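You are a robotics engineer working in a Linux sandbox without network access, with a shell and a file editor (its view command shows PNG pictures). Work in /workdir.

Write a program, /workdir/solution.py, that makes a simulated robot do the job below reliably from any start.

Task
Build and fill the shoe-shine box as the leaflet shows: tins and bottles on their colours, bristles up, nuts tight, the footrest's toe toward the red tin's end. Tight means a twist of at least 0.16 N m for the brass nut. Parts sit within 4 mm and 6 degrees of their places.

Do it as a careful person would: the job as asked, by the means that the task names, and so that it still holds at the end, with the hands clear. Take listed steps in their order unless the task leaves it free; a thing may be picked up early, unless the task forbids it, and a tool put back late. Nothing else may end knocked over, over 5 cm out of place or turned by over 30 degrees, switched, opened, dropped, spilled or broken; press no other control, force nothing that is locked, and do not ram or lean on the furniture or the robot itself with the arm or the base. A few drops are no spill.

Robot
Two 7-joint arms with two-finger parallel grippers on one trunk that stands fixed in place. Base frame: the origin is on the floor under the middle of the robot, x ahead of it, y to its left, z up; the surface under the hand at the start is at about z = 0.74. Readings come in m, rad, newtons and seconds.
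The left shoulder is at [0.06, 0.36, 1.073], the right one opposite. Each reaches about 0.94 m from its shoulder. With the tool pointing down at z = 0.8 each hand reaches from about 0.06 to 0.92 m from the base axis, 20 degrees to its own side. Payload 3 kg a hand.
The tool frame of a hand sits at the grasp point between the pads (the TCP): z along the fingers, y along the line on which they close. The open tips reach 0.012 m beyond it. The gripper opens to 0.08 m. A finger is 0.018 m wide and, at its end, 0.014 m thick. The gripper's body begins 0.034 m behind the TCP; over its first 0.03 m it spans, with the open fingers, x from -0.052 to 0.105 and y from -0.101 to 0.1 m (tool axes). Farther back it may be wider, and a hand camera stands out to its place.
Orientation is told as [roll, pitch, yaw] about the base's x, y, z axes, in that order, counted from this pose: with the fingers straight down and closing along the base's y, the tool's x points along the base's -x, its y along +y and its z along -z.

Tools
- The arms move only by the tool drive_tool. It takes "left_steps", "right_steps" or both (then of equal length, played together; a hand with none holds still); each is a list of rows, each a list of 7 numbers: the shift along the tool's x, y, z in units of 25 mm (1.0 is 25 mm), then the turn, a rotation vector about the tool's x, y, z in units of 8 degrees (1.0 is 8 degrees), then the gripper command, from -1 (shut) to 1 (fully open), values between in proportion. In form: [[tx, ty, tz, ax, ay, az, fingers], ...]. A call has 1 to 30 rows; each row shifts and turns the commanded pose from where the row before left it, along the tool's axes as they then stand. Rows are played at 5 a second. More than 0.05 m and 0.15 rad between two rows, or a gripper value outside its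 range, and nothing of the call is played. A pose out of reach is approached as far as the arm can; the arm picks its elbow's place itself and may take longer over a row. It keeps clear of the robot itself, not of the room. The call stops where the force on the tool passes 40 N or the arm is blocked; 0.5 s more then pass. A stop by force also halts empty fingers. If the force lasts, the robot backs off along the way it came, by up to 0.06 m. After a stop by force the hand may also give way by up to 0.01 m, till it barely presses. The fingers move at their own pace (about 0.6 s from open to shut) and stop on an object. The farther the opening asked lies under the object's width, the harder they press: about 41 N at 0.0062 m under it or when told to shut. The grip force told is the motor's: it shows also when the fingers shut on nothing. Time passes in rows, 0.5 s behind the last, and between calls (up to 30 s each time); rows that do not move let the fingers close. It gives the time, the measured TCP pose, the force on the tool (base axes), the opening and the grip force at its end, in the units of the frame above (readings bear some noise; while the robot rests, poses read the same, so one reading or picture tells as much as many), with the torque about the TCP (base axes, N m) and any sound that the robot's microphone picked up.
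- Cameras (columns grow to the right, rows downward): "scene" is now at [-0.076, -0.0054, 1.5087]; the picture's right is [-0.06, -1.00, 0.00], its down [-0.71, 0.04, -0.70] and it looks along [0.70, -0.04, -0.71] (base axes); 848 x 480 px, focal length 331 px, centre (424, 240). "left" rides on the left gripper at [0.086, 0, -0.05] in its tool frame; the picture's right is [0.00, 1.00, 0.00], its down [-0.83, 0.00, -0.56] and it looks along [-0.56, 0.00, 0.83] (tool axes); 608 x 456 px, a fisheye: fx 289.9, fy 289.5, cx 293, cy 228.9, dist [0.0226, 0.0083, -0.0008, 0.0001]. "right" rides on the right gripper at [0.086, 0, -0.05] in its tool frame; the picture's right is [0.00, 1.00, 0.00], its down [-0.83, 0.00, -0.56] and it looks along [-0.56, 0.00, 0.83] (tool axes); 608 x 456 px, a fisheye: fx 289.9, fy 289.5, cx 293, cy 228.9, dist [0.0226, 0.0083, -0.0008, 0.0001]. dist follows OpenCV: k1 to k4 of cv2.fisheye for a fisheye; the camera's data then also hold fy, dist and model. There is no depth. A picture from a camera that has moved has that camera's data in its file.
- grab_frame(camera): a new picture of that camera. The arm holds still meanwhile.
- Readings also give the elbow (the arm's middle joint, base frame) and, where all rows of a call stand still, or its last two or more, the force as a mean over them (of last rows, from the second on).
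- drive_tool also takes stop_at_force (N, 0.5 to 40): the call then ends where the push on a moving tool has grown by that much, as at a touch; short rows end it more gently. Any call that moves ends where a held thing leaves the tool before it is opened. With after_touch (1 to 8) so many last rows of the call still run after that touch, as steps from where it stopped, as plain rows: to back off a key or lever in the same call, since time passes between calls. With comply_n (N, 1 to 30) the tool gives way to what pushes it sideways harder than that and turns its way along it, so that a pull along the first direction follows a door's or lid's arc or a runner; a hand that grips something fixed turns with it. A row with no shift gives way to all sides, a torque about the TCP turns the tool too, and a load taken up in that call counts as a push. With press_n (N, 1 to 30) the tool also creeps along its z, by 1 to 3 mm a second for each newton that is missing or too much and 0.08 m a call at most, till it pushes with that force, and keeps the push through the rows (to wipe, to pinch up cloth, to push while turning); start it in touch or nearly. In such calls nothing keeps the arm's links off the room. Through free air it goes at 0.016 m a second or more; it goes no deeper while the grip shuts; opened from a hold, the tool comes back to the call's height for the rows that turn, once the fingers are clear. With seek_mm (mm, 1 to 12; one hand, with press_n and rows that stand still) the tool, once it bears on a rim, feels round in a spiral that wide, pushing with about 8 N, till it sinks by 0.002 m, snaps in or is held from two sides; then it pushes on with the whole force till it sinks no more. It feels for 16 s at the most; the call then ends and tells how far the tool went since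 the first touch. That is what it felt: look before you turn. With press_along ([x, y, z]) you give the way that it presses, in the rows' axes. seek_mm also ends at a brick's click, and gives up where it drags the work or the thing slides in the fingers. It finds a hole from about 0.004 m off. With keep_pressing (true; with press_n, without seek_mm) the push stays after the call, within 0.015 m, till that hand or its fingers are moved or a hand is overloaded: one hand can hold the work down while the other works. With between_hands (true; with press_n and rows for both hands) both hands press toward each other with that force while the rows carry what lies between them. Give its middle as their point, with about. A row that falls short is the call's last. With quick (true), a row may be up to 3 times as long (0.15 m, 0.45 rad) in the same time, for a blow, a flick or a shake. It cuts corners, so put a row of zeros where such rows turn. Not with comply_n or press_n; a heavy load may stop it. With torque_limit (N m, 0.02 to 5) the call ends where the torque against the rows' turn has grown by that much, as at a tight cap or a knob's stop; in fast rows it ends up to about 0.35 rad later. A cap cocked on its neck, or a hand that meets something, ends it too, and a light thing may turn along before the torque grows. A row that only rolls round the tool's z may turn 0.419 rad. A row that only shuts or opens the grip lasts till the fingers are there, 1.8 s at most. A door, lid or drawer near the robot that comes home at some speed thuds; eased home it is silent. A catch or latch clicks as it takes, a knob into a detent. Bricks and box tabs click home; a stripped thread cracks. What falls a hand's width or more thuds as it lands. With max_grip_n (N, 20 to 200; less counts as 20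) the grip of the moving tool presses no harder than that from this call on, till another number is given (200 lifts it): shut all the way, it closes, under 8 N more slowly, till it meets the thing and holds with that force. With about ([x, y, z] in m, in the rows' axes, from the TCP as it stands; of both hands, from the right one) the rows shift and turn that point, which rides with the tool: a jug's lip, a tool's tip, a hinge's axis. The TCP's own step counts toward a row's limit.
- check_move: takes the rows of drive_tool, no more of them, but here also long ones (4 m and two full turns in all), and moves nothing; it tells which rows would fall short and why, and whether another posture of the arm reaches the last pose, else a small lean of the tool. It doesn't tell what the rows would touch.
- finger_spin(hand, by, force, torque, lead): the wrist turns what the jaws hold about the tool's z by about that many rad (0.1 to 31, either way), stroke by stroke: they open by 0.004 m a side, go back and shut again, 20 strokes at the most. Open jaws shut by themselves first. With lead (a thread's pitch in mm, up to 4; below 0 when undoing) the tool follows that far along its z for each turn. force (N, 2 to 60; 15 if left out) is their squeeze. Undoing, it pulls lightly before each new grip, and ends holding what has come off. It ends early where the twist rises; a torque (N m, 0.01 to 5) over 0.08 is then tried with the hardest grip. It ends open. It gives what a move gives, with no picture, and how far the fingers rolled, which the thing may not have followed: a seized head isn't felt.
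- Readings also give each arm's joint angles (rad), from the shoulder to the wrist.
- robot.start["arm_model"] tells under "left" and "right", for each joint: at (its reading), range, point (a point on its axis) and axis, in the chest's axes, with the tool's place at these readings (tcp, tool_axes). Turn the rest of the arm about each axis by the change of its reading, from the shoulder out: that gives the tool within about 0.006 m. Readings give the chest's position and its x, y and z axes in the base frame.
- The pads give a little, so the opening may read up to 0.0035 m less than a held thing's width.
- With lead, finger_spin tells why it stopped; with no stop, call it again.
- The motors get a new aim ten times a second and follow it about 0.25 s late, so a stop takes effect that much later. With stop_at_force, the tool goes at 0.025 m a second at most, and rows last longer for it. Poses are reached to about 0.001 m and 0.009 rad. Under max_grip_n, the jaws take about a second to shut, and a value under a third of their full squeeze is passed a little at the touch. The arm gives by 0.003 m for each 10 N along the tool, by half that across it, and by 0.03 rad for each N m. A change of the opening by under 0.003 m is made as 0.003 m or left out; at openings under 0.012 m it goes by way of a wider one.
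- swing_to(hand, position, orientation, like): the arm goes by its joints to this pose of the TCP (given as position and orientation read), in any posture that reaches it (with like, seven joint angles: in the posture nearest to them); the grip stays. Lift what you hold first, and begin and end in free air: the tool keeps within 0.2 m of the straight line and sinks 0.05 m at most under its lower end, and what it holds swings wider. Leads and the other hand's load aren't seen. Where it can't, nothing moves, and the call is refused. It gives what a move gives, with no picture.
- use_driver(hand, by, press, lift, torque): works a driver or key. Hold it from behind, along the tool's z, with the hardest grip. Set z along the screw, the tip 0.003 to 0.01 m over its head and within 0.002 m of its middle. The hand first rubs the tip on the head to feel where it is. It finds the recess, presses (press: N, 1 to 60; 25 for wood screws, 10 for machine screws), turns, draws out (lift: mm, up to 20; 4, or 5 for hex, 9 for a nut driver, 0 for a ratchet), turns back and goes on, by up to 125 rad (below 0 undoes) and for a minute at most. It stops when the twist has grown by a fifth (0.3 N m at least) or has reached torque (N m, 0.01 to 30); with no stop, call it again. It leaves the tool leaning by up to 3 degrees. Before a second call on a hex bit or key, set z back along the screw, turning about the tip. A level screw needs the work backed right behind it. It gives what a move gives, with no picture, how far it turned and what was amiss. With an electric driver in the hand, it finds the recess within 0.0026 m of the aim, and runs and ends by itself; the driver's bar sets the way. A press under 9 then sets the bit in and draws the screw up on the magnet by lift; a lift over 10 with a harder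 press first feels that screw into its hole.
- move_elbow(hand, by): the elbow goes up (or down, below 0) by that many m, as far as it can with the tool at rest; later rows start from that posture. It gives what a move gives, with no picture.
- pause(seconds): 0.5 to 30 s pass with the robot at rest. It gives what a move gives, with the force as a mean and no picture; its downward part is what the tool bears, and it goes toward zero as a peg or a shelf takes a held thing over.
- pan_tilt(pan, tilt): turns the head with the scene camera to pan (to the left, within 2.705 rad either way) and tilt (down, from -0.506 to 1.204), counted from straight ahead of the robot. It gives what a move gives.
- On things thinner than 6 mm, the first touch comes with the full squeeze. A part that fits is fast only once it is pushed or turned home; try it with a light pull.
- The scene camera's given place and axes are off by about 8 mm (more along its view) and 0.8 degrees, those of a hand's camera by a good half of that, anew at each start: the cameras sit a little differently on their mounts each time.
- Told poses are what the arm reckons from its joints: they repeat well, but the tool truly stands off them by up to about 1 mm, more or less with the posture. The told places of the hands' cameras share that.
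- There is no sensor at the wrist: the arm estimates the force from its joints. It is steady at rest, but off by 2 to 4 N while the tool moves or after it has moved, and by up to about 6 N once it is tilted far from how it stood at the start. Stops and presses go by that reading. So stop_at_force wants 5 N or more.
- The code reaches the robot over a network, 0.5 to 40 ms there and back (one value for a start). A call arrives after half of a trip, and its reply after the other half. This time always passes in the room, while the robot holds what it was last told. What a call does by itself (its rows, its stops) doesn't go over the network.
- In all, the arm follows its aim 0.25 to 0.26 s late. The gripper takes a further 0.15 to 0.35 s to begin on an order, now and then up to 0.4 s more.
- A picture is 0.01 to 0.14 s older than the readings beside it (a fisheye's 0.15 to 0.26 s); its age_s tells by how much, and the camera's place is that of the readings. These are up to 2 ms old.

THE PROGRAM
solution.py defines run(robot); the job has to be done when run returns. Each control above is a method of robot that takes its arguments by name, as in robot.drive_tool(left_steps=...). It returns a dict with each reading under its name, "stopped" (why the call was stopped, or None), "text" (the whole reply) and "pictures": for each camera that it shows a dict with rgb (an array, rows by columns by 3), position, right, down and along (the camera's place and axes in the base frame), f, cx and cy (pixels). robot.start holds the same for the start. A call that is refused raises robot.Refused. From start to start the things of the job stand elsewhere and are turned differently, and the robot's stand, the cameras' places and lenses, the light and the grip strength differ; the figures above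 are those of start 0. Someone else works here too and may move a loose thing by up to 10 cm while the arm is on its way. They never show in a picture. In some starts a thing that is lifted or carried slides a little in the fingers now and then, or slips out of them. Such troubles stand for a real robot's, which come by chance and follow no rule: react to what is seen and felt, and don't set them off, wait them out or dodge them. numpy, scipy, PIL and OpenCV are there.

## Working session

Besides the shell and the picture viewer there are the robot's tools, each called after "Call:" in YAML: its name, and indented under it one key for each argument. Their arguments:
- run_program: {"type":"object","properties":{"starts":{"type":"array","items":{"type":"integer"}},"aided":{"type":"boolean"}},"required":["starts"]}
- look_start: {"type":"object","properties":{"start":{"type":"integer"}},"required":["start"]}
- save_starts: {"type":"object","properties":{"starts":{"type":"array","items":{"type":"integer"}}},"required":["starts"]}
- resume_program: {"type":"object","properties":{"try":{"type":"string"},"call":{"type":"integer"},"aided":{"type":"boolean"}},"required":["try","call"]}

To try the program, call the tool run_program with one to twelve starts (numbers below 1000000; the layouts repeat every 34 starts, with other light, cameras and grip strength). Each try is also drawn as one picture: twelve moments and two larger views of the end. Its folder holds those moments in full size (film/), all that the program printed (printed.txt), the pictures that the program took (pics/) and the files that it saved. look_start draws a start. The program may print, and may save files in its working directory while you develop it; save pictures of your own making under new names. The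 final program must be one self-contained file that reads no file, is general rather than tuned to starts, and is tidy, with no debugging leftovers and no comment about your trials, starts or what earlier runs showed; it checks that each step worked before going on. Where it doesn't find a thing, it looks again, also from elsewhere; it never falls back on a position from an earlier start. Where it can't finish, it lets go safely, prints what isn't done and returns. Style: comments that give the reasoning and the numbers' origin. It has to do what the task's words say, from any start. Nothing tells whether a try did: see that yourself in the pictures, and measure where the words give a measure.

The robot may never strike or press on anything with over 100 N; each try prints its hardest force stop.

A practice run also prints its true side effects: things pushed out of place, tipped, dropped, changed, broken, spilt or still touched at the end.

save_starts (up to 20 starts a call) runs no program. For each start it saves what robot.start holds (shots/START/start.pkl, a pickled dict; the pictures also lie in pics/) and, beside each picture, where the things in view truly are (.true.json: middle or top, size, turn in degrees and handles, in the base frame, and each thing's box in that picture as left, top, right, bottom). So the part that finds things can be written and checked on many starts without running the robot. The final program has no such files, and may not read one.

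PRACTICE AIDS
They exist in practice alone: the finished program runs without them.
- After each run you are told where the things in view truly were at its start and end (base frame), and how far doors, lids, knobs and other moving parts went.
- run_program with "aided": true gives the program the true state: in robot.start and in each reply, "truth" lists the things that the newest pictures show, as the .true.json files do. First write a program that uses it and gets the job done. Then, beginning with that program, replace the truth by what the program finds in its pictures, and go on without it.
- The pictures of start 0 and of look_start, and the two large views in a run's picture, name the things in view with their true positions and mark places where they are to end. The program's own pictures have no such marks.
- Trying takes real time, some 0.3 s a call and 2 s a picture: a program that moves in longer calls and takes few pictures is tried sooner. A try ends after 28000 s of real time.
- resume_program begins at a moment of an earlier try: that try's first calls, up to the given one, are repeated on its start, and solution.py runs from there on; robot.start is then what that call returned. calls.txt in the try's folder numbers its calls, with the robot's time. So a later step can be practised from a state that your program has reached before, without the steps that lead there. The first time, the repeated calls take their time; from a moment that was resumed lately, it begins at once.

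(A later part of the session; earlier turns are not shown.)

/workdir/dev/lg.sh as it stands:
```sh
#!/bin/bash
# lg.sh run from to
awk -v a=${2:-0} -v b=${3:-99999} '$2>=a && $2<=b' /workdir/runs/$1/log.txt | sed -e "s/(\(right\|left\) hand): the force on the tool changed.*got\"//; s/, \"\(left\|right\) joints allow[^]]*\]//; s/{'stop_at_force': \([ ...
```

```bash
cd /workdir/dev && cat src/35_base.py src/45_find.py; W=200 ./lg.sh 021_start41 | grep -v " base \| side [0-9]" | sed -n '1,400p' | grep -n "divider" | head -60
```

```text
# ---------------------------------------------------------------------------
# Finding the base, and with it the true places of the cameras
# ---------------------------------------------------------------------------


def level_grid(pose, x_range, y_range, cell):
    """Points on the x-y plane of a pose: rows run along x, columns along y."""
    x, y = np.meshgrid(np.arange(*x_range, cell), np.arange(*y_range, cell), indexing='ij')
    return carry(pose, np.stack([x, y, np.zeros_like(x)], -1))


def match_base(view, guess, reach, yaws, cell):
    """Slides a drawing of the empty base over the view, flattened onto the guessed plane.

    Returns the correlation and the pose at the best match.
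    """
    half = np.array([110, 160]) * MM
    plan = level_grid(np.eye(4), (-half[0], half[0]), (-half[1], half[1]), cell)
    drawing = np.tile(BOARD_COLOUR.astype(float), plan.shape[:2] + (1,))
    for solid in BASE.solids:
        if solid.colour:
            drawing[solid.depth(plan + UP * solid.corners[:, 2].max()) > -1e-6] = COLOURS[solid.colour][-3]
    best = (-1.0, guess)
    for yaw in yaws:
        plane = guess @ turn(z=yaw)
        grid = level_grid(plane, *[(-h - reach, h + reach) for h in half], cell)
        flat = tints(sample(view.smooth, view.project(grid)))
        clear = view.clear(grid.reshape(-1, 3)).reshape(grid.shape[:2])
        flat[~clear] = flat[clear].mean(0) if clear.any() else 0
        _, score, _, (column, row) = cv2.minMaxLoc(cv2.matchTemplate(flat, tints(drawing), cv2.TM_CCOEFF_NORMED))
        best = max(best, (score, plane @ shift(row * cell - reach, column * cell - reach)), key=lambda found: found[0])
    return best


def calibrate(views, guess):
    """Finds the base's pose and corrects the camera's mount, from views at several turns of one hand.

    An error of the mount turns with the hand while the base stays, which tells the two apart.
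    Returns the pose and the share of the base's outline that lies on edges.
    """
    mount = views[0].mount
    spreads = np.r_[[20 * MM] * 3, 0.3 * DEG, 0.3 * DEG, 5 * DEG, [5 * MM] * 3, [0.5 * DEG] * 3]

    def placer(view, base):
        # Moving the camera by a step looks like moving the base by the opposite step.
        camera = view.pose
        return lambda x: camera @ inverse(frame(x[6:9], x[9:12])) @ inverse(camera) @ nudged(base, x[:3], x[3:6])

    # First each view by itself, then the numbers that put the discs where most views showed them.
    marks = np.array([[x * MM, y * MM, 0] for x, y in SEATS.values()])
    alone = []
    for view in views:
        _, rough = match_base(view, guess, 50 * MM, np.array([-4, 0, 4]) * DEG, 2 * MM)
        pose, support = fitted([view], BASE, rough, (4, 4, 5, 1, 1, 1), wide=True)
        if support > 0.25:
            alone.append((view, placer(view, guess), view.project(carry(pose, marks))))
    if len(alone) < 3:
        return guess, 0.0
    x = spreads * least_squares(
        lambda x: np.concatenate([x] + [(view.project(carry(place(x * spreads), marks)) - pixels).ravel()
                                        for view, place, pixels in alone]), np.zeros(12), loss='soft_l1').x
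    base = nudged(guess, x[:3], x[3:6])
    mount[:] = mount @ frame(x[6:9], x[9:12])
    x, support = fit([(view, BASE, placer(view, base)) for view in views], spreads / 3)
    mount[:] = mount @ frame(x[6:9], x[9:12])
    return nudged(base, x[:3], x[3:6]), support
# ---------------------------------------------------------------------------
# Searching pictures for things whose place is not known
# ---------------------------------------------------------------------------

CELL, TILE = 4 * MM, 24   # the search grid, and the cells along a side of the tiles that it is done in
SLANTS = 8                # edges are told apart by their direction in steps of 22.5 degrees
MATERIALS = [name for name in COLOURS if name not in ('board', 'table')]


def colour_evidence(rgb, heights):
    """For each material, from -1 to 1: how much better it explains these colours than the ground behind them does."""
    seen = tints(rgb)

    def density(name, spread):
        misses = (seen[..., None, :] - tints(np.array(COLOURS[name]))) / np.float32(spread)
        return np.exp(-0.5 * np.sum(misses * misses, -1)).mean(-1) / np.prod(spread)

    # The spreads are those measured on the parts, and on the evenly coloured board and table. The
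    # cap keeps a part that has the ground's own colour from counting as absent.
    parts = {name: density(name, (0.28, 0.11, 0.15)) for name in MATERIALS}
    behind = np.select([heights > BOARD_Z, heights > TABLE_Z], [parts['walnut'], density('board', (0.18, 0.045, 0.07))],
                       density('table', (0.15, 0.04, 0.05)))
    background = np.minimum(0.6 * behind, 45) + 0.3 * np.mean(list(parts.values()), 0)
    return np.stack([np.tanh(0.5 * np.log((parts[name] + 0.5) / (background + 2))) for name in MATERIALS])


def evidence_of(view):
    """Maps at half the picture's size: one for edges of each slant, then one for each material. 0 where the hand hides."""
    du, dv = view.slopes
    brightness = np.linalg.norm(view.smooth, axis=2)
    maps = []
    for angle in np.arange(SLANTS) * np.pi / SLANTS:
        c, s = np.float32(np.cos(angle)), np.float32(np.sin(angle))
        along, across = np.linalg.norm(du * c + dv * s, axis=2), np.linalg.norm(dv * c - du * s, axis=2)
        contrast = np.maximum(across - 1.5 * along - 1.5, 0) / (brightness + 40)
        # Edges are widened to half a grid cell either way, and count less amid print or bristles.
        clarity = cv2.dilate(contrast / (contrast + 0.04), np.ones((3, 3)))[::2, ::2]
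        maps.append(2 * (clarity - 0.7 * cv2.GaussianBlur(clarity, (0, 0), 6) - 0.12))
    eye, rays = view.pose[:3, 3], view.rays(2.0 * np.moveaxis(np.indices(maps[0].shape)[::-1], 0, -1))
    heights = ground(eye + rays * (BOARD_Z - eye[2]) / np.minimum(rays[..., 2:], -0.1))
    maps = np.concatenate([maps, 0.6 * colour_evidence(view.smooth[::2, ::2] * view.gain, heights)]).astype(np.float32)
    clear = view.clear(eye + 0.3 * rays[::2, ::2].reshape(-1, 3)).reshape(rays[::2, ::2].shape[:2])
    return maps * cv2.erode(np.kron(clear, np.ones((2, 2), np.float32)), np.ones((3, 3)), borderValue=0)


def even_directions(count):
    z, angle = 1 - (2 * np.arange(count) + 1) / count, np.arange(count) * np.pi * (3 - np.sqrt(5))
    return np.c_[np.sqrt(1 - z * z)[:, None] * np.c_[np.cos(angle), np.sin(angle)], z]


SIGHTS = even_directions(160)


def marks_from(shape, eye):
    """What a shape shows to an eye: 48 points on edges and 24 on faces, each with its direction and its map."""

    def some(weights, count):
        return np.searchsorted(np.cumsum(weights), (np.arange(count) + 0.5) / count * np.sum(weights))

    points, directions, silhouette = shape.outline(eye)
    spots, colours = shape.faces(eye)
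    if not (len(points) and len(spots)):
        return None
    edges = some(np.linalg.norm(np.cross(directions, unit(eye - points)), axis=1) * (1 + silhouette), 48)
    faces = some(np.ones(len(spots)), 24)
    return np.vstack([np.c_[points[edges] - shape.centre, directions[edges], np.full(48, -1)],
                      np.c_[spots[faces] - shape.centre, np.zeros((24, 3)), [SLANTS + MATERIALS.index(c) for c in colours[faces]]]])


@functools.cache
def marks_of(shape, sight):
    return marks_from(shape, shape.centre + 0.3 * SIGHTS[sight])


def evidence_at(view, marks, pixels, directions):
    """The evidence for marks at many pixels each (last axis but one), where their edges run in these directions."""
    rows = view.evidence.shape[1]
    slant = np.round(np.arctan2(directions[..., 1], directions[..., 0]) * SLANTS / np.pi) % SLANTS
    top = rows * np.where(marks[..., 6] < 0, slant, marks[..., 6]).astype(np.float32).reshape(-1, 1)
    u, v = pixels
    return cv2.remap(np.vstack(view.evidence), u, np.clip(v, 0, rows - 1, out=v) + top, cv2.INTER_NEAREST)


def shifted_scores(views, shape, pose, shifts):
    """How well a shape matches the views at a pose moved by each of many small shifts."""
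    scores = np.zeros(len(shifts))
    for view in views:
        marks = marks_from(shape, carry(inverse(pose), view.pose[:3, 3]))
        if marks is None:
            continue
        points = carry(pose, marks[:, :3] + shape.centre)
        ahead = view.project(points + MM * marks[:, 3:6] @ pose[:3, :3].T) - view.project(points)
        pixels = np.moveaxis(view.project(points[:, None] + shifts) / 2, -1, 0).astype(np.float32)
        scores += evidence_at(view, marks, np.ascontiguousarray(pixels), ahead).mean(0)
    return scores / len(views)


def sweep(views, shape, stances, region, levels, count):
    """Tries a shape in each stance on each cell of a region (x0, x1, y0, y1). Returns the best few poses.

    A stance is a pose with the shape's centre over the origin and its lowest point at height 0.
    levels(points) gives the heights on which it may stand there.
    """
    steps = (np.arange(TILE) - (TILE - 1) / 2) * CELL
    cells = np.array([(x, y, 0) for x in steps for y in steps])
    # Nine knots of a tile are projected exactly, its cells by a parabola through them.
    knots = np.array([(x, y, 0) for x in (-1, 0, 1) for y in (-1, 0, 1)]) * steps[-1]
    t = steps / steps[-1]
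    blend = np.kron(*[np.array([t * (t - 1) / 2, 1 - t * t, t * (t + 1) / 2], np.float32)] * 2)
    turns, centres = stances[:, :3, :3], stances[:, :3, :3] @ shape.centre + stances[:, :3, 3]
    x0, x1, y0, y1 = region
    found = []
    for x, y in itertools.product(*[np.arange(low, high, TILE * CELL) - steps[0] for low, high in ((x0, x1), (y0, y1))]):
        for level in levels(1.3 * knots + (x, y, 0)):
            middle = np.array([x, y, level])
            scores, seen = np.zeros((len(stances), len(cells)), np.float32), np.zeros(len(cells))
            for view in views:
                shown = sample(view.evidence[0], view.project(cells + middle + centres[0])[None] / 2)[0] != 0
                if shown.mean() < 0.05:
                    continue
                sights = np.argmax((view.pose[:3, 3] - middle - centres[0]) @ turns @ SIGHTS.T, 1)
                marks = np.array([marks_of(shape, sight) for sight in sights])
                points = marks[..., :3] @ turns.transpose(0, 2, 1) + (centres + middle)[:, None]
                pixels = view.project(points[:, :, None] + knots) / 2
                ahead = view.project(points + MM * marks[..., 3:6] @ turns.transpose(0, 2, 1)) / 2 - pixels[:, :, 4]
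                pixels = [pixels[..., axis].astype(np.float32).reshape(-1, 9) @ blend for axis in (0, 1)]
                scores += evidence_at(view, marks, pixels, ahead).reshape(len(stances), -1, len(cells)).mean(1)
                seen += shown
            best = scores.max(0) / (seen + 1) * ((cells[:, 0] + x < x1) & (cells[:, 1] + y < y1))
            peaks = np.flatnonzero((best == maximum_filter(best.reshape(TILE, TILE), 5).ravel()) & (best > 0))
            found += [(best[k], frame(cells[k] + middle) @ stances[scores[:, k].argmax()]) for k in peaks]
    return distinct(shape.centre[None], [pose for _, pose in sorted(found, key=lambda peak: -peak[0])], count, 10 * MM)


def distinct(points, poses, count, distance):
    """The first count of the poses that each put one of a thing's points this far from where the earlier ones do."""
    chosen = []
    for pose in poses:
        if len(chosen) < count and all(np.linalg.norm(carry(pose - other, points), axis=1).max() > distance for other in chosen):
            chosen.append(pose)
    return chosen


def stances_of(shape, lean, yaws):
    poses = np.array([turn(z=yaw) @ lean @ frame(-shape.centre) for yaw in yaws])
    return shift(z=-carry(poses[0], shape.corners)[:, 2].min()) @ poses


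def likeness(views, shape, pose, others):
    """How well a shape at a pose explains the views, and how much of it they show (1 for all of it in one view).

    A part that is there gives 0.4 to 0.9, bare ground about 0.
    """
    total = shown = 0.0
    for view in views:
        spots, colours = shape.faces(carry(inverse(pose), view.pose[:3, 3]))
        spots = carry(pose, spots)
        clear = view.clear(spots, others)
        sighting = Sighting(view, shape, pose, others, 3)
        if clear.any() and sighting.weights.sum() > 6:
            edges = np.average((sighting.clarity * np.exp(-0.5 * sighting.offsets ** 2)).max(1), weights=sighting.weights)
            u, v = np.round(view.project(spots[clear]) / 2).astype(int).T
            colour = view.evidence[[SLANTS + MATERIALS.index(name) for name in colours[clear]], v, u].mean()
            total, shown = total + clear.mean() * (edges + 0.7 * colour), shown + clear.mean()
    return total / (shown + 0.1), shown
168: 293 589.1 carry divider right c1.6 g[-30. 0. 33.] l10 place
170: 297 600.9 refit divider 0.69 d[-1. 0.3 0.1] a0.5 err[-1. 0.3 -0.4] T0 Y-90.0
173: 301 608.0 set_down right [-0.2 0.1 -0.4] t0.2 y90.0 P:divider
178: 306 617.2 hunt divider 0.2700
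185: 315 634.9 found divider [-152.8 276.5 -13.7] t0.3 y89.8 0.76 err[0.1 -0.5 -0.2] T0 Y-90.0
187: 315 634.9 carry divider right c1.8 g[-45. 0. 33.] l-0 place
189: 318 648.5 refit divider 0.63 d[-0.5 -0.1 0. ] a0.1 err[-0.4 -0.6 -0.2] T0 Y-90.0
193: 322 655.8 TROUBLE carry the divider did not come up with the hand
195: 325 661.5 hunt divider 0.2700
202: 334 680.8 found divider [-155.8 272.7 -11. ] t88.0 y89.8 0.45 err[-0.3 -0.4 0.5] T90 Y-90.0
208: 343 714.3 refit divider 0.49 d[-0.1 0.2 -0.2] a1.0 err[-0.4 -0.2 0.3] T90 Y-90.0
211: 343 714.3 found divider [-155.9 272.9 -10.9] t89.0 y89.8 0.39 err[-0.4 -0.2 0.3] T90 Y-90.0
218: 353 746.9 refit divider 0.50 d[-0. 0.4 -0.1] a0.3 err[-0.4 0.2 0.2] T90 Y-90.0
221: 353 746.9 found divider [-155.9 273.2 -11.1] t88.8 y89.9 0.38 err[-0.4 0.2 0.2] T90 Y-90.0
227: 362 778.2 refit divider 0.50 d[0.1 -0.4 0.1] a0.1 err[-0.4 -0.2 0.3] T90 Y-90.0
230: 362 778.2 found divider [-124.9 272.7 -10.3] t91.2 y-90.2 0.38 err[-0.4 -0.2 0.3] T90 Y-90.0
232: 364 792.7 END [('red tin', 2), ('dauber', 4), ('blue bottle', 2), ('divider', 13)] ['divider', 'side board', 'side board', 'end board', 'end board', 'bridge', 'nut', 'nut', 'footrest']
```

```bash
cd /workdir/dev && cp -r src src_021 && W=220 ./lg.sh 021_start41 585 665 | grep -v " base \| side [0-9]"; W=200 ./lg.sh 021_start41 | grep -n "blue bottle" | head -20
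```

```text
 291 587.8 look 61 right gap 33.8 q7 -64 model -70 bend 55 q56 [-12. 56.] elb [-58. -69. -44.] miss 0.6 0.0
 293 589.1 look 62 left gap 79.9 q7 -45 model -35 bend 15 q56 [46. 24.] elb [-149. 33. 66.] miss 1.4 0.3
 293 589.1 refit white bottle P 0.68 d[-0.3 0.2 0.2] a0.3 err[-0.3 -1.3 -1.3] T0 Y-87.0
 293 589.1 carry divider right c1.6 g[-30. 0. 33.] l10 place
 297 600.9 look 63 right gap 15.8 q7 -27 model -34 bend 60 q56 [-17. 62.] elb [-20. -82. -34.] miss 1.1 0.5
 297 600.9 refit divider 0.69 d[-1. 0.3 0.1] a0.5 err[-1. 0.3 -0.4] T0 Y-90.0
 297 600.9 refit side board 0.75 d[-1.3 -0.2 0.2] a0.2 err[-1.3 -0.2 0.2] T0 Y-90.0
 297 600.9 refit side board 0.76 d[-1.3 -0.2 0.3] a0.2 err[-1.3 -0.2 0.3] T0 Y-90.0
 301 608.0 set_down right [-0.2 0.1 -0.4] t0.2 y90.0 P:divider
 302 610.0 * drive_tool {} {'stopped': 'stopped in row 7 (right hand): the held thing left the tool'} [1.5, 1.2, 0.3] 0.0
 302 610.0 TROUBLE set_down the right arm was stopped: stopped in row 7 (right hand): the held thing left the tool
 303 611.5 TROUBLE carry the right arm was stopped: stopped in row 7 (right hand): the held thing left the tool
 303 611.5 free right
 306 617.2 hunt divider 0.2700
 306 617.2 review [-140.1 251.7 0. ] 0.1450 0.2700
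 309 622.6 look 64 right gap 79.9 q7 -78 model -87 bend 53 q56 [-30. 61.] elb [-23. -122. -18.] miss 0.7 0.2
 312 628.8 look 65 right gap 79.9 q7 39 model 34 bend 40 q56 [-21. 43.] elb [-55. -111. 20.] miss 0.6 0.1
 315 634.9 look 66 right gap 79.9 q7 -96 model -104 bend 40 q56 [14. 49.] elb [-53. -114. 2.] miss 0.7 0.3
 315 634.9 refit side board 0.76 d[0.7 0. 0.1] a0.2 err[-0.6 -0.1 0.2] T0 Y-90.0
 315 634.9 refit side board 0.73 d[0.9 0. -0.2] a0.2 err[-0.5 -0.1 0.1] T0 Y-90.0
 315 634.9 found divider [-152.8 276.5 -13.7] t0.3 y89.8 0.76 err[0.1 -0.5 -0.2] T0 Y-90.0
 315 634.9 search took 7 leaflet [183.4 57. -21. ] t0.2 y8.1
 315 634.9 carry divider right c1.8 g[-45. 0. 33.] l-0 place
 318 648.5 look 67 right gap 15.4 q7 -34 model -41 bend 43 q56 [-11. 43.] elb [-27. -79. 10.] miss 0.5 0.4
 318 648.5 refit divider 0.63 d[-0.5 -0.1 0. ] a0.1 err[-0.4 -0.6 -0.2] T0 Y-90.0
 318 648.5 refit side board 0.67 d[-0.2 -0.1 0.3] a0.2 err[-0.8 -0.3 0.5] T0 Y-90.0
 318 648.5 refit side board 0.67 d[-0.7 -0.1 0. ] a0.1 err[-1.2 -0.3 0.1] T0 Y-90.0
 322 655.8 * drive_tool {'stop_at_force': 15} {'stopped': 'stopped in row 6 (right hand): the held thing left the tool'} [-0.2, 1.7, -0.4] 0.0
 322 655.8 TROUBLE carry the divider did not come up with the hand
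 322 655.8 free right
 325 661.5 hunt divider 0.2700
 325 661.5 review [-154. 276.3 0. ] 0.1450 0.2700
19: 41 65.6 found blue bottle [77.5 -223.9 -14. ] t0.2 y0.5 0.65 err[0.4 0.1 -0.6] T0 Y-4.0
163: 236 475.9 carry blue bottle right c0.0 g[0. 0. 47.] l-0 place
165: 241 490.4 refit blue bottle 0.67 d[-0.7 0.1 0. ] a0.1 err[-0.3 0.2 -0.6] T0 Y-4.0
167: 245 497.4 set_down right [40.7 41.5 -0. ] t0.1 y74.6 P:blue bottle
173: 251 510.1 hold blue bottle 2 0.30 [0.2 0.5 -0.6] [-0.2 -0.2 0. ] before err[0.1 -1.3 24.4] after err[-0.5 -1.3 25. ] T0 Y22.0
177: 253 514.2 put_back blue bottle right c0.0 g[0. 0. 47.] l-0 place [76.8 -223.8 -13.9] t0.2 y48.8
183: 261 527.0 hunt blue bottle 0.2700
189: 271 548.9 found blue bottle [40. 43. 0.1] t0.3 y89.8 0.66 err[-0.2 -0. -1.6] T0 Y21.0
279: 364 792.7 END [('red tin', 2), ('dauber', 4), ('blue bottle', 2), ('divider', 13)] ['divider', 'side board', 'side board', 'end board', 'end board', 'bridge', 'nut', 'nut', 'footrest']
```

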